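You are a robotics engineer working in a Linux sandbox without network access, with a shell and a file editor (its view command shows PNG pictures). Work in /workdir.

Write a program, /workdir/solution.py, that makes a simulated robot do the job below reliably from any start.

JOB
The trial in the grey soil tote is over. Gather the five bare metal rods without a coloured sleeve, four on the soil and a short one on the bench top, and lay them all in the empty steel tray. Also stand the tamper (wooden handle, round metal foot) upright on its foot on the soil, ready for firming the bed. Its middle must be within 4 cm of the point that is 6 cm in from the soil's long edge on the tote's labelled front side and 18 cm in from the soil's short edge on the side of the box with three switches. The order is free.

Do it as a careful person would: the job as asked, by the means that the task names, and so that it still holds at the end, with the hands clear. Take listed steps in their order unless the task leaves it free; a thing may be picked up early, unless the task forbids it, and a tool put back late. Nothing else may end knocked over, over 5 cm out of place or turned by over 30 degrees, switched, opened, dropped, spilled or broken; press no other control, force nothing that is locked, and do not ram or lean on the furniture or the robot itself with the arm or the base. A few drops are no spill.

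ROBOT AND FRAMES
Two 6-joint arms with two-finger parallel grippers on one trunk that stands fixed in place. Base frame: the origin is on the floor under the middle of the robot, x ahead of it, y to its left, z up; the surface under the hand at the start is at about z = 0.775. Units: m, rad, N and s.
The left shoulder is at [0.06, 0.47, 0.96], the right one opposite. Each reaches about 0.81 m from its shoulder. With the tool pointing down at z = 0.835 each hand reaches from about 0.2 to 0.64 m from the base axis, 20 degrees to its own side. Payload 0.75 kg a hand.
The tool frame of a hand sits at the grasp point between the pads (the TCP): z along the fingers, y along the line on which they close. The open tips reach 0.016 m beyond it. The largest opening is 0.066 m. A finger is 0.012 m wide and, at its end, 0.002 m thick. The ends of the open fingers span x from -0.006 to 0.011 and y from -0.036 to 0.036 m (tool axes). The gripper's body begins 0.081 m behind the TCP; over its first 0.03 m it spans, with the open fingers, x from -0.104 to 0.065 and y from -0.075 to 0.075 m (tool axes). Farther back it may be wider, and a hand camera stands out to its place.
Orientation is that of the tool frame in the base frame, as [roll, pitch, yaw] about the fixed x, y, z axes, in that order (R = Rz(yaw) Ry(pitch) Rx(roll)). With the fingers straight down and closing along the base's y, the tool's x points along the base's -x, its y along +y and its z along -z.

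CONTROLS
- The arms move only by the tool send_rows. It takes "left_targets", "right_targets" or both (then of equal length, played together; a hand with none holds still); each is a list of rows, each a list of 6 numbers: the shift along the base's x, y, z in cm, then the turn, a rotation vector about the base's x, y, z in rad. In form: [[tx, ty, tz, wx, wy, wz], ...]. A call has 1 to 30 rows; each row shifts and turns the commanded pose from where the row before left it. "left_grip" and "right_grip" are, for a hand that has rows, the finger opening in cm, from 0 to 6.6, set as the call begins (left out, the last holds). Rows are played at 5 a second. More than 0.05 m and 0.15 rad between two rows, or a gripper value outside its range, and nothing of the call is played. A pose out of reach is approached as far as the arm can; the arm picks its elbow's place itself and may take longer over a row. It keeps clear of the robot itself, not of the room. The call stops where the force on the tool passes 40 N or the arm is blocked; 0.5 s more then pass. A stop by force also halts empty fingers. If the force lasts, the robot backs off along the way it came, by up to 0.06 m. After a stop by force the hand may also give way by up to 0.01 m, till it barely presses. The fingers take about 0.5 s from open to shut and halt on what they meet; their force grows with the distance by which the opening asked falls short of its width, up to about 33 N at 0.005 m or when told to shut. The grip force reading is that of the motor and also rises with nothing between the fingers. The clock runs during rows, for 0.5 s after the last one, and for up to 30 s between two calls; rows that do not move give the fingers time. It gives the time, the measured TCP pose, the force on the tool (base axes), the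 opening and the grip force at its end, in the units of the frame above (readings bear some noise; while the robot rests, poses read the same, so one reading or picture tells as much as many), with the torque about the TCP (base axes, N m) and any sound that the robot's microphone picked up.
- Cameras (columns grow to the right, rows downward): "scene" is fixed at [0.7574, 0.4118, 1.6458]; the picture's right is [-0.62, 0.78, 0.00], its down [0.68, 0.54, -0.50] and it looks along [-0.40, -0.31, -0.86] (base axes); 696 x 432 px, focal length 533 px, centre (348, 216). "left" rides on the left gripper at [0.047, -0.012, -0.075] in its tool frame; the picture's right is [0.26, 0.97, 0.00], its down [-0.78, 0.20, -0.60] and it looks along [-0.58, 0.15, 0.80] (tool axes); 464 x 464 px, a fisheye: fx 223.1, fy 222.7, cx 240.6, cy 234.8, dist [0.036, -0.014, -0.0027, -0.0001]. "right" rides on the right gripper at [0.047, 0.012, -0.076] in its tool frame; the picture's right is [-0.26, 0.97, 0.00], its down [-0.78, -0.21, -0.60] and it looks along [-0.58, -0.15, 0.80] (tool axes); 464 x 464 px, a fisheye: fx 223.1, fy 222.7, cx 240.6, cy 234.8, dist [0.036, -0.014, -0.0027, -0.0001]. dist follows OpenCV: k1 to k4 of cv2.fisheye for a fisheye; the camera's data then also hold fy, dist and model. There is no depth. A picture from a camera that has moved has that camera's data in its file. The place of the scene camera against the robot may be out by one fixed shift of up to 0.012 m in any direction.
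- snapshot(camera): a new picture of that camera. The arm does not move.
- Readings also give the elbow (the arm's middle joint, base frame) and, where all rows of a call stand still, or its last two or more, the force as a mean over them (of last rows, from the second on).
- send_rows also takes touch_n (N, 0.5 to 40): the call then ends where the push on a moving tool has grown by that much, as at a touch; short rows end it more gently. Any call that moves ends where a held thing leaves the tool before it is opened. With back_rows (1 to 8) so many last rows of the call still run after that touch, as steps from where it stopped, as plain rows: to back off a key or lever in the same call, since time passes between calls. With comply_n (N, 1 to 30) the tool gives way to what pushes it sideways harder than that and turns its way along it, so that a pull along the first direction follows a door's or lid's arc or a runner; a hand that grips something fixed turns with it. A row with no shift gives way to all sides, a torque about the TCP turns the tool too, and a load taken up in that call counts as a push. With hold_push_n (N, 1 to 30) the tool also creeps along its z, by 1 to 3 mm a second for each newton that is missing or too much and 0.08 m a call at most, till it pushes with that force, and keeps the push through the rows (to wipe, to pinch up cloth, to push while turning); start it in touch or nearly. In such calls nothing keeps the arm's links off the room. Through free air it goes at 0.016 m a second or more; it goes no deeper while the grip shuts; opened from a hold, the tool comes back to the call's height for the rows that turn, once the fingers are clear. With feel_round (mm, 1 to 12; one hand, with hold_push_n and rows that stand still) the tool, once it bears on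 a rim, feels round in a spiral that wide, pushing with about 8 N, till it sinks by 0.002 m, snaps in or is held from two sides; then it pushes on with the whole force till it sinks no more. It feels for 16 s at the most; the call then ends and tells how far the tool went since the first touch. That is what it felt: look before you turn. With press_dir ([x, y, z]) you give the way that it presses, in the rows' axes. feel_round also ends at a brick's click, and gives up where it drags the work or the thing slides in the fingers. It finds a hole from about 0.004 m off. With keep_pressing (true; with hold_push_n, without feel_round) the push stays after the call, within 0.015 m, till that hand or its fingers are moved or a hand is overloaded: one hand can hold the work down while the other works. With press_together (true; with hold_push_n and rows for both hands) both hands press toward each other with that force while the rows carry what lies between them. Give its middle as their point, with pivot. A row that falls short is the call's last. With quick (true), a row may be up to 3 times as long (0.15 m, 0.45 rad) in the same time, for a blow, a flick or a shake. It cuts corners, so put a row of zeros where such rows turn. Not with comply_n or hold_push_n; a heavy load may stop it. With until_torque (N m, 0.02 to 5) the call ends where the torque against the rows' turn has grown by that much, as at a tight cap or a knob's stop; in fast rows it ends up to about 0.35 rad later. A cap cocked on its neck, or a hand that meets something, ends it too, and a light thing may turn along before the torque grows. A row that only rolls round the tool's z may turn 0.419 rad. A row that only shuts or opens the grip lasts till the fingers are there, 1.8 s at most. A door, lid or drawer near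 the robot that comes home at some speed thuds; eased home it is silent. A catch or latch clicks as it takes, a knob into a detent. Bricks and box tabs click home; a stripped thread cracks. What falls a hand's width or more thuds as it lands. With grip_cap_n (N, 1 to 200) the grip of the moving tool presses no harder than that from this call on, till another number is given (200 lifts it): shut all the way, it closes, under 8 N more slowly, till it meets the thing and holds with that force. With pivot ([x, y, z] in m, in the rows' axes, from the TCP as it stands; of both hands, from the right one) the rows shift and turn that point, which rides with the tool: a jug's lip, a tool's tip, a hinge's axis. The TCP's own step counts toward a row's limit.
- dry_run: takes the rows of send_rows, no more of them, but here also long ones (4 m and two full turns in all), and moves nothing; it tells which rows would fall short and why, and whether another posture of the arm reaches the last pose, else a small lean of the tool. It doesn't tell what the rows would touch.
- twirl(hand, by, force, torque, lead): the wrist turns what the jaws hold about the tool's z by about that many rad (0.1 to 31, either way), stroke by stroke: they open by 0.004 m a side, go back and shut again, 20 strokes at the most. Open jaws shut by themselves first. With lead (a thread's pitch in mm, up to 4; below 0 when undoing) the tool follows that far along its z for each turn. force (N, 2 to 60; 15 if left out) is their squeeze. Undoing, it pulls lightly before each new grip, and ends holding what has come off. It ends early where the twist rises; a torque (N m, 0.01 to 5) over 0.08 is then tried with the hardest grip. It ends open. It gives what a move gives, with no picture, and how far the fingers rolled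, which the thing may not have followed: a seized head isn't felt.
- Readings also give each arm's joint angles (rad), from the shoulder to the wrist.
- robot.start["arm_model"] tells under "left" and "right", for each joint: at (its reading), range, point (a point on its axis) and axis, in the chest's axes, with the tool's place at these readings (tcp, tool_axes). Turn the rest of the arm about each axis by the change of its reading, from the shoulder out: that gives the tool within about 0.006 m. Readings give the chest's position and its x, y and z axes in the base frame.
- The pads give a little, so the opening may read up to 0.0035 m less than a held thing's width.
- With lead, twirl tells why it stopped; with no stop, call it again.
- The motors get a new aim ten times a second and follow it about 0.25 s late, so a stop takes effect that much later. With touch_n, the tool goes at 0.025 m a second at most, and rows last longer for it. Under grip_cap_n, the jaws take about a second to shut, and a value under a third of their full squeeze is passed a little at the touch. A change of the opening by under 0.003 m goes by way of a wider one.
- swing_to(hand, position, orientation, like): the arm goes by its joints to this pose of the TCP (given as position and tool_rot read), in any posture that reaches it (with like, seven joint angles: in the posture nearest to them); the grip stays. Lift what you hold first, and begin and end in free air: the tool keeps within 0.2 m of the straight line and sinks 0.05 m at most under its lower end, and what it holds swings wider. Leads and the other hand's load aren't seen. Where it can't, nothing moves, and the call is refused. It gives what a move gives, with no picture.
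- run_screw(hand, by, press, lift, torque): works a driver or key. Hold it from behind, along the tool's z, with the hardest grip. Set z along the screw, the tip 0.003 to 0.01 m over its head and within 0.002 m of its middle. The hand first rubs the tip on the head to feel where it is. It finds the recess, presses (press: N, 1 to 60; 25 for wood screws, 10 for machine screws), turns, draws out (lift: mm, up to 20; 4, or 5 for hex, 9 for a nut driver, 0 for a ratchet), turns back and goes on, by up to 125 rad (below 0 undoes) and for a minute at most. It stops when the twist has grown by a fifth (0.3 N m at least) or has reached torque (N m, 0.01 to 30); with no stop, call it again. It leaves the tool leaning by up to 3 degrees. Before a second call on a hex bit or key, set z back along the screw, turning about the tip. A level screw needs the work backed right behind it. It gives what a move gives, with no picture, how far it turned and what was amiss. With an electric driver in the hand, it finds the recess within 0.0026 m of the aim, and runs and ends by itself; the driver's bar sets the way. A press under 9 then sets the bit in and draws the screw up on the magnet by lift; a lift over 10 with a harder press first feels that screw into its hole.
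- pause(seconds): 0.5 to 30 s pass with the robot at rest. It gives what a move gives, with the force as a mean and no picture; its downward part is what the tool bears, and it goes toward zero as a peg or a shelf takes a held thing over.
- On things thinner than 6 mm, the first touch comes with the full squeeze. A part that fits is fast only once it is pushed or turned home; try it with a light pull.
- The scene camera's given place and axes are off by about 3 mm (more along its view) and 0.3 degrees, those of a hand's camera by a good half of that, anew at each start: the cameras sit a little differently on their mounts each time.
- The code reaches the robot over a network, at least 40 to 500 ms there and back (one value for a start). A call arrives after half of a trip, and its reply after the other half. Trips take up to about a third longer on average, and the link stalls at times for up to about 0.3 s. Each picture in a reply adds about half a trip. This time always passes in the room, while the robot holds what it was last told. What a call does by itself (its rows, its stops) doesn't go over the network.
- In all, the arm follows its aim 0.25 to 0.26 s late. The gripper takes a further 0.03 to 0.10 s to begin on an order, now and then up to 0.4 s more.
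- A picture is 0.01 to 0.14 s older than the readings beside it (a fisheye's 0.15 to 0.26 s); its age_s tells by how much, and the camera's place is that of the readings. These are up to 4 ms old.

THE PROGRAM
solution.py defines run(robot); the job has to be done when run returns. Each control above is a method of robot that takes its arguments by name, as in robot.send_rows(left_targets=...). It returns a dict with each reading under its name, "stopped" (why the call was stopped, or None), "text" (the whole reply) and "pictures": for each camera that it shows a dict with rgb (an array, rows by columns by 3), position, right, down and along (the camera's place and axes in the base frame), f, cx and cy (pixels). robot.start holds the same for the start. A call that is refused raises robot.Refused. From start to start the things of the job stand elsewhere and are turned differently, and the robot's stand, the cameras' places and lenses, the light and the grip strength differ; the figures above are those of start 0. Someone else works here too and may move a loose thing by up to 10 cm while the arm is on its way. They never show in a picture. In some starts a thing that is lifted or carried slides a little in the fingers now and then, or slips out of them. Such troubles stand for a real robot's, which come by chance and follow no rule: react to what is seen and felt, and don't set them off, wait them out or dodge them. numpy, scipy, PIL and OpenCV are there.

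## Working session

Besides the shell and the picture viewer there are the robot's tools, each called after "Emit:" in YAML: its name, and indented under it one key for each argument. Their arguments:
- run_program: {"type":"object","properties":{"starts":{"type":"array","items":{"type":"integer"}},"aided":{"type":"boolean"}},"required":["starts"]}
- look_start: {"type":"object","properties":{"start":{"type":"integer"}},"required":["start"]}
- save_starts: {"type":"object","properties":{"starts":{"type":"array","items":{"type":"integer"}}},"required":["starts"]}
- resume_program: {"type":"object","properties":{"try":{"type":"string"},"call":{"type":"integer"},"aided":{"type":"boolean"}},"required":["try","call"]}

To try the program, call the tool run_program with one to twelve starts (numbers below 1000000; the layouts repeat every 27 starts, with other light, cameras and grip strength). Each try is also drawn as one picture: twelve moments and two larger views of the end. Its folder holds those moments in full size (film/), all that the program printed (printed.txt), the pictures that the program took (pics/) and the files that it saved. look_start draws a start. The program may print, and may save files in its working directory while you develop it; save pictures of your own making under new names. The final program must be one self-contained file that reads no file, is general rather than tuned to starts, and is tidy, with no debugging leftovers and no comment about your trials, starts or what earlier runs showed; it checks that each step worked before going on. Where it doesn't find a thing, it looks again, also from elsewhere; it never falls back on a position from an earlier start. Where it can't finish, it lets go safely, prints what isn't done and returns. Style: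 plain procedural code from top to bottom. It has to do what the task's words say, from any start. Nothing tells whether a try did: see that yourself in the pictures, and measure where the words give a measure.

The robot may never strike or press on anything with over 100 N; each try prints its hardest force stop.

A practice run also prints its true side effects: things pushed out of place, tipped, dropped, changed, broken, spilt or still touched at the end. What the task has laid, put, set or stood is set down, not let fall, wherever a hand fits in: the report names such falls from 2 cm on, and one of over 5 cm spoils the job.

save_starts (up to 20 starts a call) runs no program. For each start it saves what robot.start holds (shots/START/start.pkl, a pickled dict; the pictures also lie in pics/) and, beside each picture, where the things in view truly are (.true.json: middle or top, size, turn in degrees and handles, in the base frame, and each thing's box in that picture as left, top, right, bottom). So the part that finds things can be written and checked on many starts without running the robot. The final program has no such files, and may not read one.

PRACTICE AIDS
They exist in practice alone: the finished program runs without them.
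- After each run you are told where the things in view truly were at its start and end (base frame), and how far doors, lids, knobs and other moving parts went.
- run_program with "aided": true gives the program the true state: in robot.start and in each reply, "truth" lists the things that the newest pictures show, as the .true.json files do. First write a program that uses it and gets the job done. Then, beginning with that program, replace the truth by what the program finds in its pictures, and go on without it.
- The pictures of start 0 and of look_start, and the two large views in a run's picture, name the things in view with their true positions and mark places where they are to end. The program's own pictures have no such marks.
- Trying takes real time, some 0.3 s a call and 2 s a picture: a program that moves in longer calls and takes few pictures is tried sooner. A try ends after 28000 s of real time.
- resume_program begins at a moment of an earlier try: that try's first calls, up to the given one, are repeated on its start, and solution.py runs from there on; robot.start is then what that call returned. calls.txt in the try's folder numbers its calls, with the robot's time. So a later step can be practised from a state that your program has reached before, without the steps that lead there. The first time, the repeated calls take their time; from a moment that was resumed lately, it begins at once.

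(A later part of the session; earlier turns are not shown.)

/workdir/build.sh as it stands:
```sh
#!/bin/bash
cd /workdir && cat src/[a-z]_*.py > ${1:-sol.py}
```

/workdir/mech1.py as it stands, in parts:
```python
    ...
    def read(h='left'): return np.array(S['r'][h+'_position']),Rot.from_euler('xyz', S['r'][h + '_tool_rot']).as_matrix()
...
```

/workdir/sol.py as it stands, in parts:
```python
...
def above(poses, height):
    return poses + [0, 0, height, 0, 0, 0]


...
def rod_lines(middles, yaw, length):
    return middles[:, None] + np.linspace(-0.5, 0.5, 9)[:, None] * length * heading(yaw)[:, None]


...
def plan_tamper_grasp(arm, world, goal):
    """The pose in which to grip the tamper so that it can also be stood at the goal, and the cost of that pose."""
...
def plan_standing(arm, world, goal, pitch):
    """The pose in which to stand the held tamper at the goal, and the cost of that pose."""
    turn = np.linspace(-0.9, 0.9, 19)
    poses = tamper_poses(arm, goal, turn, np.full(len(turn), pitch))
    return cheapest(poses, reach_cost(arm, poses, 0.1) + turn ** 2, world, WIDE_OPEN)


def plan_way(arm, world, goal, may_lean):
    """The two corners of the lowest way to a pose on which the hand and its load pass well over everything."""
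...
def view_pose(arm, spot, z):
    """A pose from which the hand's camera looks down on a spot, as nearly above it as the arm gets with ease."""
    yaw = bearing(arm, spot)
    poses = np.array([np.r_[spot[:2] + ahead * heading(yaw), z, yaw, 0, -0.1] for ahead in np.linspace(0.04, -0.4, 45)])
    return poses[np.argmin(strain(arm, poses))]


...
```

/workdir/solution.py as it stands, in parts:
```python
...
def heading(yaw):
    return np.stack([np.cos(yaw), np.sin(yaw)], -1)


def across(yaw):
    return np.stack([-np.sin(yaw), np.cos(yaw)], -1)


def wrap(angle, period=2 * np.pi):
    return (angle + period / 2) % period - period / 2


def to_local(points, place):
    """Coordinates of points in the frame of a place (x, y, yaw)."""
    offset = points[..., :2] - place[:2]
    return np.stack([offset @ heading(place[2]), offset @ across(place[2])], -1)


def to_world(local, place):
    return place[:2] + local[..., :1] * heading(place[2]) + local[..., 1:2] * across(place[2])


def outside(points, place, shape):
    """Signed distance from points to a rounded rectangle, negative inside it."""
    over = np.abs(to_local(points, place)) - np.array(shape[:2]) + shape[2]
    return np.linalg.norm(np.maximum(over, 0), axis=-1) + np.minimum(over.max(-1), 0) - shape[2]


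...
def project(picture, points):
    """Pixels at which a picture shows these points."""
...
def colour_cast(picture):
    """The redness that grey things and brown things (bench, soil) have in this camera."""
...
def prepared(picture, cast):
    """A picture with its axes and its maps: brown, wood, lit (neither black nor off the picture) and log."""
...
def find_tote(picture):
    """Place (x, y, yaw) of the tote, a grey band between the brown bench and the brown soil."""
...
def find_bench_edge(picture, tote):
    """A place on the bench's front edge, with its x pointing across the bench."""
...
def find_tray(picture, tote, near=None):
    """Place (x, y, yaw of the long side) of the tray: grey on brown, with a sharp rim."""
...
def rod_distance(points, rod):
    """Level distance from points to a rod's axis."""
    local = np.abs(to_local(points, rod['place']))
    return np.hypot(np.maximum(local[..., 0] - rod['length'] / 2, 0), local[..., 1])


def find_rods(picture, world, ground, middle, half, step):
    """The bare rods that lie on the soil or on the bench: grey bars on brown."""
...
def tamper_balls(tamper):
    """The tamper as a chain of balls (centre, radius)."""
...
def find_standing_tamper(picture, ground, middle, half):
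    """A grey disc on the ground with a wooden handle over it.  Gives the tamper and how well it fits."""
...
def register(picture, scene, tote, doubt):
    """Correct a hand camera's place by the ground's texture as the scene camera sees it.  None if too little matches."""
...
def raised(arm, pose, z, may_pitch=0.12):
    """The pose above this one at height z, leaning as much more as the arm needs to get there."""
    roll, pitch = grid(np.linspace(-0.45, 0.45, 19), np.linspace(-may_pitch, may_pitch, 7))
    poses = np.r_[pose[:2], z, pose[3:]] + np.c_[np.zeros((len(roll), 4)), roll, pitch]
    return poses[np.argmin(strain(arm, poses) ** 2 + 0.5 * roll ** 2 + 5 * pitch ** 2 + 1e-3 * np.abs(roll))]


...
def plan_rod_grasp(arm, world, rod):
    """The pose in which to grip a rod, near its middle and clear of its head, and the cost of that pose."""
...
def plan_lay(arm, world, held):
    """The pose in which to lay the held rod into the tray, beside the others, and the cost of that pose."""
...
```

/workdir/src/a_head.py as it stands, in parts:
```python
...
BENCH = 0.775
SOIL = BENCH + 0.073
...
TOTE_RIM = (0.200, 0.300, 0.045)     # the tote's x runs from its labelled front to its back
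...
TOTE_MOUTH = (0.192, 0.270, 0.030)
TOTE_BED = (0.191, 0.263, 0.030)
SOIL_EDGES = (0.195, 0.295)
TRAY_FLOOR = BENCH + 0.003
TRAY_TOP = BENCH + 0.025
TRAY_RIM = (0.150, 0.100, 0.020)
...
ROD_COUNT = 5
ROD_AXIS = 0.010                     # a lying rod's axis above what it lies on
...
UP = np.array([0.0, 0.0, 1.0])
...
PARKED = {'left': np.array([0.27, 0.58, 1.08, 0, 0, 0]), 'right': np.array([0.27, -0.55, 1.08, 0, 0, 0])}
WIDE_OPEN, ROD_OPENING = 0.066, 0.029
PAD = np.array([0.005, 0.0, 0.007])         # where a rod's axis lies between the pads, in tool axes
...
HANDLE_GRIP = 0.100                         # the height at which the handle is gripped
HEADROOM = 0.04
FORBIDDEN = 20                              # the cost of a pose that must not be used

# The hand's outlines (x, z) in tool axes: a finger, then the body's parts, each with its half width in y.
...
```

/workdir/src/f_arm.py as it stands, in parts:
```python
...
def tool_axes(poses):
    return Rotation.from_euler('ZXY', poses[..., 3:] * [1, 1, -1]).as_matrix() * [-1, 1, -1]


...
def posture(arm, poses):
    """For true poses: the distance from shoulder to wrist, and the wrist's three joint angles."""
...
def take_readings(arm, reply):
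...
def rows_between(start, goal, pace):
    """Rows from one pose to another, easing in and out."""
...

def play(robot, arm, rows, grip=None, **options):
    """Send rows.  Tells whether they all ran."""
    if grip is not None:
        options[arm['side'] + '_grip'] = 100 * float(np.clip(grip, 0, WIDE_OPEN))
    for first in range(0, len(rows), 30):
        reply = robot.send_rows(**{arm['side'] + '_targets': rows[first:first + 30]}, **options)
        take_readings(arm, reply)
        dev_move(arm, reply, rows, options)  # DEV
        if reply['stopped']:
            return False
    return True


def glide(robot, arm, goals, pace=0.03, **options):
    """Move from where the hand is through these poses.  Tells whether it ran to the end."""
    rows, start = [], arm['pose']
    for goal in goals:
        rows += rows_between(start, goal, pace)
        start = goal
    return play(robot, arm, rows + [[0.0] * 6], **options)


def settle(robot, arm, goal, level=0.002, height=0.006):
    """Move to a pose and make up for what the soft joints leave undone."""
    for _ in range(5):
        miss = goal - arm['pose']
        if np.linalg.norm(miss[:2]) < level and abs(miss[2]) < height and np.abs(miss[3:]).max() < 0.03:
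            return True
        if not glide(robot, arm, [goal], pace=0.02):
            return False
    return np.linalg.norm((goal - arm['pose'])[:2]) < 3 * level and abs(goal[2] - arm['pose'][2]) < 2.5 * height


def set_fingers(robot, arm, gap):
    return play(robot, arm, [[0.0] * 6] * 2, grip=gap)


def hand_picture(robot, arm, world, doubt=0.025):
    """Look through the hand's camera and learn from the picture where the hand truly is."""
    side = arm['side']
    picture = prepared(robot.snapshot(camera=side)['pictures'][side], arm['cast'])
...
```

```bash
cd /workdir && python3 - <<'EOF'
p='/workdir/src/f_arm.py'
s=open(p).read()
s=s[:s.index('def play(')]+'''def play(robot, arm, rows, grip=None, **options):
    """Send rows.  Tells whether they all ran, with the load still in the hand."""
    if grip is not None:
        options[arm['side'] + '_grip'] = 100 * float(np.clip(grip, 0, WIDE_OPEN))
    for first in range(0, len(rows), 30):
        reply = robot.send_rows(**{arm['side'] + '_targets': rows[first:first + 30]}, **options)
        take_readings(arm, reply)
        dev_move(arm, reply, rows, options)  # DEV
        if arm['load'] and (arm['gap'] < 0.006 or 'left the tool' in str(reply['stopped'])):
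            print('The load slipped out of the fingers.')
            arm['load'] = []
            return False
        if reply['stopped']:
            return False
    return True


def glide(robot, arm, goals, pace=0.03, grip=None):
    """Move from where the hand is through these poses.  Tells whether it ran to the end."""
    rows, start = [], arm['pose']
    for goal in goals:
        rows += rows_between(start, goal, pace)
        start = goal
    return play(robot, arm, rows + [STILL], grip)


def settle(robot, arm, goal, level, height, grip=None):
    """Move to a pose and make up for what the soft joints leave undone.  Tells whether the hand got there."""
    loaded, stops = bool(arm['load']), 0
    for _ in range(5):
        miss = goal - arm['pose']
        if np.linalg.norm(miss[:2]) < level and abs(miss[2]) < height and np.abs(miss[3:]).max() < 0.03 + 4 * level:
            return grip is None or set_fingers(robot, arm, grip)
        stops += not glide(robot, arm, [goal], 0.018, grip)
        grip = None
        if stops > 1 or bool(arm['load']) != loaded:
            return False
    return np.linalg.norm((goal - arm['pose'])[:2]) < level + 0.004 and abs(goal[2] - arm['pose'][2]) < height + 0.01


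def travel(robot, arm, world, goal, grip=None, may_lean=1.0):
    """Rise, cross over everything and come down to a pose in free air."""
    up, over = plan_way(arm, world, goal, may_lean)
    loaded = bool(arm['load'])
    if up[2] > arm['pose'][2] + 0.005 and not settle(robot, arm, up, 0.015, 0.012):
        return False
    if not glide(robot, arm, [over, goal], 0.025 if loaded else 0.035, grip):
        return False
    return settle(robot, arm, goal, 0.012, 0.015)


def set_fingers(robot, arm, gap):
    return play(robot, arm, [STILL] * 2, gap)


def touch_down(robot, arm, z):
    """Let the hand sink gently till it bears on something, at about height z if nothing is in the way."""
    for _ in range(3):
        before = arm['pose'][2]
        count = int(np.clip((before - z) / 0.003, 0, 20)) + 6
        if not play(robot, arm, [STILL] * count, hold_push_n=6, press_dir=[0, 0, -1]):
            return False
        if arm['pose'][2] < z + 0.002 or before - arm['pose'][2] < 0.002:
            break
    return True


def hand_picture(robot, arm, world, doubt=0.025):
    """Look through the hand's camera and learn from the picture where the hand truly is."""
    side = arm['side']
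    picture = prepared(robot.snapshot(camera=side)['pictures'][side], arm['cast'])
    eye = (picture['position'] - arm['read_position']) @ arm['read_axes']
    hand_axes = arm['read_axes'] @ arm['twist']
    picture.update(position=arm['read_position'] + arm['offset'] + hand_axes @ eye, hand_axes=hand_axes,
                   axes=picture['axes'] @ arm['read_axes'] @ hand_axes.T, eye_in_hand=eye, gap=arm['gap'])
    for centre, radius in arm['load']:
        pixel = project(picture, picture['position'] + hand_axes @ (centre - eye))
        size = 1.15 * picture['f'] * np.arcsin(min((radius + 0.003) / np.linalg.norm(centre - eye), 1))
        cv2.circle(picture['lit'], tuple(int(value) for value in pixel), int(size), 0, -1)
    found = register(picture, world['scene'], world['tote'], doubt if arm['located'] else 0.06)
    if found is None:
        dev_look(arm, picture, world, False)  # DEV
        return picture
    arm.update(offset=found['position'] - found['hand_axes'] @ eye - arm['read_position'],
               twist=arm['read_axes'].T @ found['hand_axes'], located=True)
    take_readings(arm, arm['reply'])
    dev_look(arm, found, world, True)  # DEV
    return found
'''
open(p,'w').write(s)
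p='/workdir/src/a_head.py'
s=open(p).read()
s=s.replace("HEADROOM = 0.04\n","HEADROOM = 0.04\nSTILL = [0.0] * 6\n")
s=s.replace("SOIL_EDGES = (0.195, 0.295)\n","SOIL_EDGES = (0.195, 0.295)\nTAMPER_GOAL = np.array([0.06 - SOIL_EDGES[0], SOIL_EDGES[1] - 0.18])     # in the tote's frame\n")
open(p,'w').write(s)
EOF
cat > src/h_job.py <<'EOF'


# ---------------------------------------------------------------- looking round

def in_front_of(tote):
    return to_world(np.array([-TOTE_RIM[0] - 0.2, 0.0]), tote)


def merged(old, new):
    """A rod by its newer sighting, with the ends that this one doesn't show taken from the older."""
    place, ends_seen = new['place'].copy(), list(new['ends_seen'])
    if not all(ends_seen) and np.cos(place[2] - old['place'][2]) < 0 and old['length'] > new['length']:
        place[2] += np.pi
        ends_seen.reverse()
    was = to_local(old['place'], place)[0] + np.array([-0.5, 0.5]) * old['length']
    ends = np.array([-0.5, 0.5]) * new['length']
    ends = np.where(ends_seen, ends, [min(ends[0], was[0]), max(ends[1], was[1])])
    place[:2] += ends.mean() * heading(place[2])
    return dict(new, place=place, length=ends[1] - ends[0], ends_seen=ends_seen, strength=max(old['strength'], new['strength']))


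def same_rod(one, other):
    return (min(rod_distance(one['place'], other), rod_distance(other['place'], one)) < 0.012
            and abs(wrap(one['place'][2] - other['place'][2], np.pi)) < 0.25)


def take_in(world, picture):
    """Add what a picture shows of the tray, the tamper and the loose rods to what is known."""
    tote = world['tote']
    tray, quality = find_tray(picture, tote)
    print('   tray', np.round(tray, 3), round(quality, 2))  # DEV
    if quality > 0.3:
        world['tray'] = tray
    areas = ((SOIL, tote[:2], (0.2, 0.29)), (BENCH, in_front_of(tote), (0.22, 0.44)))
    tampers = [find_standing_tamper(picture, *area) for area in areas]
    print('   tamper', [(np.round(t['foot'], 3), round(float(q), 2)) for t, q in tampers])  # DEV
    tamper, quality = max(tampers, key=lambda found: found[1])
    if quality > 0.45:
        world['tamper'] = tamper
    for area in areas:
        for rod in find_rods(picture, world, *area, 0.0015):
            print('   rod', dev_rod(rod))  # DEV
            known = [other for other in world['loose'] if same_rod(rod, other)]
            world['loose'] = [other for other in world['loose'] if not same_rod(rod, other)]
            world['loose'].append(merged(known[0], rod) if known else rod)


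def park(robot, arm, world):
    if np.linalg.norm(arm['pose'][:3] - PARKED[arm['side']][:3]) > 0.05:
        travel(robot, arm, world, PARKED[arm['side']], WIDE_OPEN)


def look_at(robot, arm, world, spot):
    travel(robot, arm, world, view_pose(arm, spot, 1.03), None if arm['load'] else WIDE_OPEN)
    return hand_picture(robot, arm, world)


def survey(robot, arms, world):
    for arm in arms.values():
        park(robot, arm, world)
    world.update(scene=prepared(robot.snapshot(camera='scene')['pictures']['scene'], world['cast']), loose=[], tamper=None)
    take_in(world, world['scene'])
    take_in(world, look_at(robot, arms['left'], world, world['tray']))


# ---------------------------------------------------------------- picking up and setting down

def pad_place(pose):
    return pose[:2] + (tool_axes(pose) @ PAD)[:2]


def take_load(arm, balls):
    axes = tool_axes(arm['pose'])
    arm['load'] = [((centre - arm['pose'][:3]) @ axes, radius) for centre, radius in balls]


def see_rod_again(robot, arm, world, rod, doubt):
    picture = hand_picture(robot, arm, world, doubt)
    found = [new for new in find_rods(picture, world, rod['ground'], rod['place'][:2], (0.11, 0.11), 0.001) if same_rod(new, rod)]
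    print('   again', [dev_rod(r) for r in found])  # DEV
    return merged(rod, found[0]) if found else None


def pick_rod(robot, arm, world, rod):
    """Grip a rod and lift it.  Gives how it lies in the hand, or None."""
    grasp = plan_rod_grasp(arm, world, rod)[0]
    if not travel(robot, arm, world, raised(arm, grasp, grasp[2] + 0.095, 1.0), WIDE_OPEN):
        return None
    rod = see_rod_again(robot, arm, world, rod, 0.025)
    if rod is None:
        return None
    grasp, cost = plan_rod_grasp(arm, world, rod)
    print('   grasp', np.round(grasp, 3), round(cost, 2), dev_rod(rod))  # DEV
    if cost >= FORBIDDEN or not settle(robot, arm, above(grasp, 0.065), 0.005, 0.012, ROD_OPENING):
        return None
    if not settle(robot, arm, above(grasp, 0.035), 0.003, 0.008):
        return None
    closer = see_rod_again(robot, arm, world, rod, 0.012)
    if closer is None:
        return None
    grasp[:2] -= to_local(pad_place(grasp), closer['place'])[1] * across(closer['place'][2])
    grasp[3] += wrap(closer['place'][2] - grasp[3], np.pi)
    if not settle(robot, arm, above(grasp, 0.024), 0.0016, 0.007) or not touch_down(robot, arm, grasp[2]):
        return None
    print('   down', np.round(1000 * (arm['pose'] - grasp), 1), np.round(1000 * to_local(pad_place(arm['pose']), closer['place']), 1))  # DEV
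    if arm['pose'][2] > grasp[2] + 0.007:
        return None
    set_fingers(robot, arm, 0)
    if not 0.01 < arm['gap'] < 0.028:
        set_fingers(robot, arm, ROD_OPENING)
        return None
    pose = arm['pose']
    shift = (pad_place(pose) - rod['place'][:2]) @ heading(pose[3])
    line = rod_lines((pad_place(pose) - shift * heading(pose[3]))[None], pose[3:4], rod['length'] - 0.02)[0]
    take_load(arm, [(np.r_[spot, rod['ground'] + ROD_AXIS], 0.013) for spot in line])
    near_wall = outside(line, world['tote'], TOTE_MOUTH).max() > -0.035 and rod['ground'] == SOIL
    inward = world['tote'][:2] - pose[:2]
    away = near_wall * 0.008 * inward / np.linalg.norm(inward)
    glide(robot, arm, [pose + np.r_[away, 0.06, 0, 0, 0]], 0.015)
    return dict(length=max(rod['length'], 0.11), shift=shift, pitch=pose[5]) if arm['load'] else None


def set_down(robot, arm, pose, opening, slack):
    """From above a pose, lower the load till it rests there and let go.  Tells whether that was done."""
    if not settle(robot, arm, above(pose, 0.03), 0.004, 0.008) or not touch_down(robot, arm, pose[2]):
        return False
    print('   down', np.round(1000 * (arm['pose'] - pose), 1))  # DEV
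    if arm['pose'][2] > pose[2] + slack:
        return False
    arm['load'] = []
    set_fingers(robot, arm, arm['gap'] + opening)
    glide(robot, arm, [above(arm['pose'], 0.08)], 0.018)
    return True


def move_rod(robot, arm, world, rod):
    held = pick_rod(robot, arm, world, rod)
    for attempt in range(3):
        if not arm['load']:
            return
        lay, cost = plan_lay(arm, world, held)
        print('   lay', np.round(lay, 3), round(cost, 2))  # DEV
        if not travel(robot, arm, world, raised(arm, lay, lay[2] + 0.12, 1.0)):
            continue
        picture = hand_picture(robot, arm, world)
        tray, quality = find_tray(picture, world['tote'], world['tray'])
        print('   tray check', np.round(tray - world['tray'], 3), round(quality, 2))  # DEV
        if set_down(robot, arm, lay, 0.012, 0.014 + 0.012 * attempt):
            middle = pad_place(lay) - held['shift'] * heading(lay[3])
            world['in_tray'].append(dict(place=np.r_[middle, lay[3]], length=held['length']))


def tamper_goal(world):
    return np.r_[to_world(TAMPER_GOAL, world['tote']), SOIL]


def move_tamper(robot, arm, world):
    goal = tamper_goal(world)
    grasp = plan_tamper_grasp(arm, world, goal)[0]
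    back = np.r_[-0.05 * tool_axes(grasp)[:, 2] + 0.04 * UP, 0, 0, 0]
    if not travel(robot, arm, world, grasp + back, WIDE_OPEN):
        return
    picture = hand_picture(robot, arm, world)
    tamper, quality = find_standing_tamper(picture, world['tamper']['ground'], world['tamper']['foot'][:2], (0.04, 0.04))
    print('   tamper again', np.round(tamper['foot'], 3), round(float(quality), 2))  # DEV
    if quality < 0.4:
        return
    grasp[:3] += tamper['foot'] - world['tamper']['foot']
    if not settle(robot, arm, grasp, 0.003, 0.006):
        return
    robot.snapshot(camera='left')  # DEV
    set_fingers(robot, arm, 0)
    if not 0.02 < arm['gap'] < 0.04:
        set_fingers(robot, arm, WIDE_OPEN)
        return
    take_load(arm, tamper_balls(tamper))
    world['tamper'] = None
    stand = plan_standing(arm, world, goal, arm['pose'][5])[0]
    stand[2] += arm['pose'][2] - grasp[2]
    glide(robot, arm, [above(arm['pose'], 0.06)], 0.015)
    robot.snapshot(camera='left')  # DEV
    for attempt in range(3):
        if not arm['load']:
            return
        if travel(robot, arm, world, above(stand, 0.07), may_lean=0.4):
            hand_picture(robot, arm, world)
            if set_down(robot, arm, stand, 0.04, 0.04):
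                world['tamper'] = dict(foot=goal, axis=UP, ground=SOIL)


def run(robot):
    dev_start(robot)  # DEV
    arms = {}
    for side in ('right', 'left'):
        arms[side] = dict(side=side, offset=np.zeros(3), twist=np.eye(3), located=False, load=[],
                          cast=colour_cast(robot.start['pictures'][side]))
        take_readings(arms[side], robot.start)
        glide(robot, arms[side], [PARKED[side]], 0.04, WIDE_OPEN)
    raw = robot.snapshot(camera='scene')['pictures']['scene']
    cast = colour_cast(raw)
    scene = prepared(raw, cast)
    tote = find_tote(scene)[0]
    world = dict(cast=cast, tote=tote, edge=find_bench_edge(scene, tote), in_tray=[])
    arm = arms['left']
    for _ in range(12):
        survey(robot, arms, world)
        rods = sorted(world['loose'], key=lambda rod: -rod['strength'])[:ROD_COUNT - len(world['in_tray'])]
        rods = [(plan_rod_grasp(arm, world, rod)[1], rod) for rod in rods]
        rods = [rod for cost, rod in sorted(rods, key=lambda pair: pair[0]) if cost < FORBIDDEN]
        on_soil = [rod for rod in rods if rod['ground'] == SOIL]
        if on_soil:
            move_rod(robot, arm, world, max(on_soil, key=lambda rod: rod['place'][1]))
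        elif world['tamper'] is not None and np.linalg.norm(world['tamper']['foot'] - tamper_goal(world)) > 0.025:
            move_tamper(robot, arm, world)
        elif rods:
            move_rod(robot, arm, world, rods[0])
        else:
            break
    park(robot, arm, world)
EOF
cat > src/x_dev.py <<'EOF'


DEV = dict(truth={}, count=0)  # DEV
def dev_start(robot):  # DEV
    np.set_printoptions(suppress=True, linewidth=250)  # DEV
    dev_truth(robot.start)  # DEV
def dev_truth(reply):  # DEV
    for t in reply.get('truth') or []:  # DEV
        if 'centre' in t:  # DEV
            now = np.r_[np.array(t['centre']) * 1000, t['yaw'], t['tilt']]  # DEV
            if t['name'] not in DEV['truth'] or np.abs(now - DEV['truth'][t['name']]).max() > 2.5:  # DEV
                DEV['truth'][t['name']] = now  # DEV
                print('          TRUE', t['name'], now)  # DEV
def dev_rod(r):  # DEV
    return '(%.0f %.0f %.0f L%.0f w%.0f s%.2f %s g%.3f)' % (r['place'][0] * 1000, r['place'][1] * 1000, np.degrees(wrap(r['place'][2])), r['length'] * 1000, r.get('width', 0) * 1000, r.get('strength', 0), ''.join('yn'[not e] for e in r.get('ends_seen', [])), r.get('ground', 0))  # DEV
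def dev_move(arm, reply, rows, options):  # DEV
    p = arm['pose']  # DEV
    print('  %5.1f %s n%d' % (reply['time'], arm['side'][0], len(rows)), np.round(p[:3] * 1000, 1), np.round(np.degrees(p[3:]), 1), 'L%.3f' % posture(arm, p)[0], 'F', np.round(arm['push']).astype(int), 'g%.1f' % (arm['gap'] * 1000), 'HP' if 'hold_push_n' in options else '', reply['stopped'] or '', [l for l in reply['text'].split('\n') if l and not l.startswith(('left', 'right', 'time', 'chest', 'stop'))] or '')  # DEV
    dev_truth(reply)  # DEV
def dev_look(arm, picture, world, ok):  # DEV
    import pickle  # DEV
    DEV['count'] += 1  # DEV
    print('      look%d' % DEV['count'], 'off', np.round(arm['offset'] * 1000, 1), 'twist', np.round(np.degrees(Rotation.from_matrix(arm['twist']).as_rotvec()), 1), '' if ok else 'NOT LOCATED')  # DEV
    keep = {k: v for k, v in picture.items() if k not in ('brown', 'wood', 'log', 'lit')}  # DEV
    pickle.dump(dict(picture=keep, lit=picture['lit'] > 0.5, cast=arm['cast'], load=arm['load'], pose=arm['pose'], ok=ok, truth=dict(DEV['truth']), world={k: v for k, v in world.items() if k != 'scene'}), open('look%02d.pkl' % DEV['count'], 'wb'))  # DEV
EOF
./build.sh solution.py && python3 -c "exec(open('solution.py').read())"
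```

```text
(no output)
```

Emit:
run_program:
  starts: [2,0]
  aided: true

```text
start 2: the program crashed; ended at 30 s after 7 calls; force stops 0; side effects: none; picture: runs/008_start2/film.png
truly, at the start (base frame, m): top metal rod middle [0.672, 0.306, 0.856], turned -87.0 degrees; steel tray top [0.444, 0.221, 0.778], turned 106.0 degrees; thick metal rod middle [0.675, 0.251, 0.857], turned -92.0 degrees; long metal rod middle [0.68, 0.19, 0.858], turned -86.0 degrees; bottom metal rod middle [0.676, 0.158, 0.857], turned -91.0 degrees; short metal rod middle [0.444, -0.017, 0.785], turned -90.0 degrees; soil tamper middle [0.328, -0.012, 0.842], turned -102.0 degrees; near soil patch top [0.655, 0.26, 0.848], turned -90.0 degrees; steel tray middle [0.444, 0.221, 0.787], turned 106.0 degrees
truly, at the end (base frame, m): top metal rod middle [0.672, 0.306, 0.856], turned -87.0 degrees; steel tray top [0.444, 0.221, 0.778], turned 106.0 degrees; thick metal rod middle [0.675, 0.251, 0.857], turned -92.0 degrees; long metal rod middle [0.68, 0.19, 0.858], turned -86.0 degrees; bottom metal rod middle [0.676, 0.158, 0.857], turned -91.0 degrees; short metal rod middle [0.444, -0.017, 0.785], turned -90.0 degrees; soil tamper middle [0.328, -0.012, 0.842], turned -102.0 degrees; near soil patch top [0.655, 0.26, 0.848], turned -90.0 degrees; steel tray middle [0.444, 0.221, 0.787], turned 106.0 degrees; soil probe middle [0.66, 0.6, 0.785], turned 0.0 degrees; high spot switch middle [0.73, 0.679, 0.84], turned to 18.0 degrees (shut -18.0, open 18.0)
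truly, parts that move: high spot switch turns from -18 (shut) to 18 (open) degrees: 18 at the start, 18 to 18 on the way, 18 at the end
1] [ 0.1 -0.7 -0. ] L0.401 F [1 0 3] g65.8   
   tray [ 0.429  0.232 -1.28 ] 0.52
   tamper [(array([0.801, 0.44 , 0.848]), 0.09), (array([ 0.304, -0.001,  0.775]), 0.61)]
   rod (668 201 4 L144 w15 s1.00 ny g0.848)
   rod (661 318 3 L128 w13 s0.99 ny g0.848)
   rod (663 169 -1 L134 w13 s0.98 ny g0.848)
   rod (661 265 -3 L130 w11 s0.87 ny g0.848)
   rod (700 406 -12 L50 w17 s0.78 ny g0.848)
   rod (424 -8 0 L112 w12 s0.93 yy g0.775)
   16.9 l n15 [ 462.6  210.2 1025.7] [-32.7   0.3  -5.7] L0.565 F [-17  13  -9] g65.8   
      reg 120 128 [-7.7 13.3  3.8] [-0.   2.3  1.1]
      look1 off [-10.7  14.    2.2] twist [ 1.4  1.9 -0.9] 
   tray [ 0.429  0.234 -1.282] 0.84
   tamper [(array([0.959, 0.326, 0.848]), 0.14), (array([ 0.312, -0.008,  0.775]), 0.69)]
   rod (684 202 4 L128 w17 s1.00 ny g0.848)
   rod (679 169 -1 L116 w17 s0.99 ny g0.848)
   rod (677 262 -2 L112 w13 s0.93 ny g0.848)
   30.4 l n18 [659.  317.4 959.5] [ 2.1 -7.5 25.2] L0.567 F [-18   5  -2] g65.8   
          TRUE soil probe [660. 600. 785.   0.   0.]
Traceback (most recent call last):
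  File "solution.py", line 1032, in run
    move_rod(robot, arm, world, max(on_soil, key=lambda rod: rod['place'][1]))
    ~~~~~~~~^^^^^^^^^^^^^^^^^^^^^^^^^^^^^^^^^^^^^^^^^^^^^^^^^^^^^^^^^^^^^^^^^^
  File "solution.py", line 957, in move_rod
    held = pick_rod(robot, arm, world, rod)
  File "solution.py", line 907, in pick_rod
    if not travel(robot, arm, world, raised(arm, grasp, grasp[2] + 0.095, 1.0), WIDE_OPEN):
           ~~~~~~^^^^^^^^^^^^^^^^^^^^^^^^^^^^^^^^^^^^^^^^^^^^^^^^^^^^^^^^^^^^^^^^^^^^^^^^^
  File "solution.py", line 593, in travel
    if not glide(robot, arm, [over, goal], 0.025 if loaded else 0.035, grip):
           ~~~~~^^^^^^^^^^^^^^^^^^^^^^^^^^^^^^^^^^^^^^^^^^^^^^^^^^^^^^^^^^^^
  File "solution.py", line 570, in glide
    return play(robot, arm, rows + [STILL], grip)
  File "solution.py", line 554, in play
    dev_move(arm, reply, rows, options)  # DEV
    ~~~~~~~~^^^^^^^^^^^^^^^^^^^^^^^^^^^
  File "solution.py", line 1058, in dev_move
    dev_truth(reply)  # DEV
    ~~~~~~~~~^^^^^^^
  File "solution.py", line 1049, in dev_truth
    now = np.r_[np.array(t['centre']) * 1000, t['yaw'], t['tilt']]  # DEV
                                              ~^^^^^^^
KeyError: 'yaw'

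start 0: the program crashed; ended at 32 s after 7 calls; force stops 0; side effects: none; picture: runs/008_start0/film.png
truly, at the start (base frame, m): top metal rod middle [0.622, 0.256, 0.856], turned -87.0 degrees; steel tray top [0.35, 0.157, 0.778], turned -70.0 degrees; thick metal rod middle [0.625, 0.201, 0.857], turned -92.0 degrees; long metal rod middle [0.63, 0.14, 0.858], turned -86.0 degrees; bottom metal rod middle [0.626, 0.108, 0.857], turned -91.0 degrees; short metal rod middle [0.394, -0.067, 0.785], turned -90.0 degrees; soil tamper middle [0.266, -0.117, 0.842], turned 110.0 degrees; near soil patch top [0.605, 0.21, 0.848], turned -90.0 degrees; steel tray middle [0.35, 0.157, 0.787], turned -70.0 degrees
truly, at the end (base frame, m): top metal rod middle [0.622, 0.256, 0.856], turned -87.0 degrees; steel tray top [0.35, 0.157, 0.778], turned -70.0 degrees; thick metal rod middle [0.625, 0.201, 0.857], turned -92.0 degrees; long metal rod middle [0.63, 0.14, 0.858], turned -86.0 degrees; bottom metal rod middle [0.626, 0.108, 0.857], turned -91.0 degrees; short metal rod middle [0.394, -0.067, 0.785], turned -90.0 degrees; soil tamper middle [0.266, -0.117, 0.842], turned 110.0 degrees; steel tray middle [0.35, 0.157, 0.787], turned -70.0 degrees; soil probe middle [0.61, 0.55, 0.785], turned 0.0 degrees; hand rake middle [0.843, 0.495, 0.796], turned 0.0 degrees; high spot switch middle [0.68, 0.629, 0.84], turned to 18.0 degrees (shut -18.0, open 18.0)
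truly, parts that move: high spot switch turns from -18 (shut) to 18 (open) degrees: 18 at the start, 18 to 18 on the way, 18 at the end
65.9   
    6.4 l n11 [ 268.5  580.1 1081.4] [ 0.  -0.8 -0.1] L0.400 F [-9 -6 -6] g66.1   
   tray [ 0.348  0.154 -1.222] 0.89
   tamper [(array([0.679, 0.165, 0.848]), 0.1), (array([ 0.261, -0.126,  0.775]), 0.69)]
   rod (631 138 4 L148 w15 s0.99 ny g0.848)
   rod (626 106 -1 L140 w15 s0.99 ny g0.848)
   rod (622 256 5 L132 w14 s0.99 ny g0.848)
   rod (626 201 -2 L132 w13 s0.92 ny g0.848)
   rod (667 -152 0 L56 w17 s0.80 ny g0.848)
   rod (391 -71 1 L112 w14 s0.98 yy g0.775)
   17.9 l n16 [ 373.8  128.6 1029.5] [-47.3  -0.2  -5.8] L0.553 F [-16  18 -10] g66.1   
      reg 137 148 [-1.5 -2.4  6.2] [0.5 0.1 1.8]
      look1 off [-1.1 -0.5  6. ] twist [-0.1  0.5 -1.8] 
   tray [ 0.349  0.157 -1.232] 0.69
   tamper [(array([0.936, 0.112, 0.848]), 0.13), (array([ 0.26 , -0.129,  0.775]), 0.2)]
   rod (650 106 -1 L116 w17 s0.99 ny g0.848)
   31.8 l n19 [623.2 252.8 957.1] [ 4.8 -1.9 19.4] L0.570 F [-24  10  -4] g66.1   
          TRUE soil probe [610. 550. 785.   0.   0.]
          TRUE hand rake [843. 495. 796.   0.   0.]
Traceback (most recent call last):
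  File "solution.py", line 1032, in run
    move_rod(robot, arm, world, max(on_soil, key=lambda rod: rod['place'][1]))
    ~~~~~~~~^^^^^^^^^^^^^^^^^^^^^^^^^^^^^^^^^^^^^^^^^^^^^^^^^^^^^^^^^^^^^^^^^^
  File "solution.py", line 957, in move_rod
    held = pick_rod(robot, arm, world, rod)
  File "solution.py", line 907, in pick_rod
    if not travel(robot, arm, world, raised(arm, grasp, grasp[2] + 0.095, 1.0), WIDE_OPEN):
           ~~~~~~^^^^^^^^^^^^^^^^^^^^^^^^^^^^^^^^^^^^^^^^^^^^^^^^^^^^^^^^^^^^^^^^^^^^^^^^^
  File "solution.py", line 593, in travel
    if not glide(robot, arm, [over, goal], 0.025 if loaded else 0.035, grip):
           ~~~~~^^^^^^^^^^^^^^^^^^^^^^^^^^^^^^^^^^^^^^^^^^^^^^^^^^^^^^^^^^^^
  File "solution.py", line 570, in glide
    return play(robot, arm, rows + [STILL], grip)
  File "solution.py", line 554, in play
    dev_move(arm, reply, rows, options)  # DEV
    ~~~~~~~~^^^^^^^^^^^^^^^^^^^^^^^^^^^
  File "solution.py", line 1058, in dev_move
    dev_truth(reply)  # DEV
    ~~~~~~~~~^^^^^^^
  File "solution.py", line 1049, in dev_truth
    now = np.r_[np.array(t['centre']) * 1000, t['yaw'], t['tilt']]  # DEV
                                              ~^^^^^^^
KeyError: 'yaw'
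```

```bash
cd /workdir && sed -i "s/if 'centre' in t:  # DEV/if 'centre' in t and 'yaw' in t and 'tilt' in t:  # DEV/" src/x_dev.py && ./build.sh solution.py
```

```text
(no output)
```

Emit:
run_program:
  starts: [2]
  aided: true

```text
start 2: the program ran to its end; ended at 527 s after 199 calls; force stops 0; side effects: none; picture: runs/009_start2/film.png
truly, at the start (base frame, m): top metal rod middle [0.672, 0.306, 0.856], turned -87.0 degrees; steel tray top [0.444, 0.221, 0.778], turned 106.0 degrees; thick metal rod middle [0.675, 0.251, 0.857], turned -92.0 degrees; long metal rod middle [0.68, 0.19, 0.858], turned -86.0 degrees; bottom metal rod middle [0.676, 0.158, 0.857], turned -91.0 degrees; short metal rod middle [0.444, -0.017, 0.785], turned -90.0 degrees; soil tamper middle [0.328, -0.012, 0.842], turned -102.0 degrees; near soil patch top [0.655, 0.26, 0.848], turned -90.0 degrees; steel tray middle [0.444, 0.221, 0.787], turned 106.0 degrees
truly, at the end (base frame, m): top metal rod middle [0.411, 0.345, 0.789], turned 98.0 degrees; steel tray top [0.445, 0.219, 0.778], turned 106.0 degrees; thick metal rod middle [0.435, 0.276, 0.791], turned -74.0 degrees; long metal rod middle [0.444, 0.237, 0.791], turned -72.0 degrees; bottom metal rod middle [0.458, 0.192, 0.789], turned 90.0 degrees; short metal rod middle [0.468, 0.142, 0.789], turned -74.0 degrees; soil tamper middle [0.652, 0.264, 0.916], turned -75.0 degrees; near soil patch top [0.655, 0.26, 0.848], turned -90.0 degrees
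truly, parts that move: high spot switch turns from -18 (shut) to 18 (open) degrees: 18 at the start, 18 to 18 on the way, 18 at the end; light bar switch turns from -18 (shut) to 18 (open) degrees: 18 at the start, 18 to 18 on the way, 18 at the end
.6] L0.567 F [-1  2 11] g29.8 HP  
   down [ 1.1  0.1  2.3 -2.2 -0.1  4.4] [5.6 0.1]
  482.8 l n2 [442.7  -6.1 796.2] [  0.1 -10.5  14.6] L0.567 F [ 4 -7  9] g14.6   
  484.6 l n6 [438.    0.6 821.2] [ 0.5 -8.  12.5] L0.572 F [-1  1 -9] g14.6   
          TRUE short metal rod [439. -11. 810. -90.  89.]
   lay [0.466 0.143 0.796 0.291 0.    0.254] 0.87
  486.2 l n4 [440.8  -1.5 864.6] [  0.7 -10.7  12.4] L0.574 F [ 3 -5 -7] g14.6   
          TRUE short metal rod [442. -14. 853. -90.  89.]
  488.6 l n9 [468.8 137.8 928.8] [15.8 -0.7 15.5] L0.535 F [ 11 -12  -4] g14.6   
          TRUE short metal rod [470. 124. 917. -75.  92.]
      look29 off [-12.1  14.9   0.3] twist [-0.4  1.7 -1.6] NOT LOCATED
   tray check [ 0.002 -0.003  0.008] 0.51
  491.6 l n7 [463.3 142.3 848.8] [16.6 -1.5 15.5] L0.508 F [ 2 -3  6] g14.6   
          TRUE short metal rod [465. 129. 836. -73.  94.]
  492.8 l n3 [463.4 147.7 821.2] [16.9  0.4 14.4] L0.509 F [-12  10   3] g14.6   
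          TRUE short metal rod [464. 135. 808. -73.  92.]
  493.7 l n2 [467.8 142.9 826. ] [16.9 -0.4 14.5] L0.513 F [-9  9  2] g14.6   
          TRUE short metal rod [469. 129. 813. -73.  93.]
  497.3 l n15 [471.4 140.2 800.6] [16.7 -1.1 15.3] L0.512 F [ 0 -1 11] g14.6 HP  
          TRUE short metal rod [473. 127. 789. -73.  90.]
  499.2 l n7 [471.5 140.2 800.6] [16.7 -1.2 15.4] L0.512 F [ 2 -3 11] g14.6 HP  
   down [  5.6  -3.    4.3   0.5 -20.2  14. ]
  501.8 l n2 [471.3 140.1 800.5] [16.7 -1.2 15.3] L0.512 F [ 3 -3  2] g26.8   
  503.5 l n6 [466.8 144.5 851.1] [16.8  1.6 13.7] L0.522 F [ 0  2 -9] g26.8   
          TRUE short metal rod [468. 142. 789. -74.  90.]
  504.5 l n2 [467.2 144.2 866.4] [16.8  1.6 13.7] L0.525 F [ 0  1 -8] g26.8   
  508.5 l n17 [ 276.   577.1 1103.2] [ 0.7 -3.1  0.6] L0.420 F [-2 -2 -8] g65.6   
  509.6 l n3 [ 272.1  580.1 1081. ] [-0.2 -0.4 -0.4] L0.401 F [9 5 6] g65.6   
   tray [ 0.429  0.23  -1.282] 0.51
   tamper [(array([0.638, 0.277, 0.848]), 0.66), (array([0.587, 0.334, 0.775]), 0.63)]
   rod (702 406 -14 L50 w17 s0.77 ny g0.848)
  517.8 l n14 [ 442.6  219.9 1028.9] [-32.7   0.6  -5.2] L0.557 F [-17  12  -8] g65.6   
      reg 132 141 [1.5 1.3 2.5] [-1.4  0.9 -0.5]
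      look30 off [-12.   13.9   2.5] twist [ 1.3  1.7 -1. ] 
   tray [ 0.43   0.231 -1.282] 0.9
   tamper [(array([0.846, 0.303, 0.848]), 0.13), (array([0.597, 0.485, 0.775]), 0.11)]
   rod (862 -82 166 L60 w15 s0.81 ny g0.848)
  527.4 l n14 [ 269.9  579.7 1079.3] [-0.7 -0.3 -0.3] L0.395 F [7 0 0] g65.6
```

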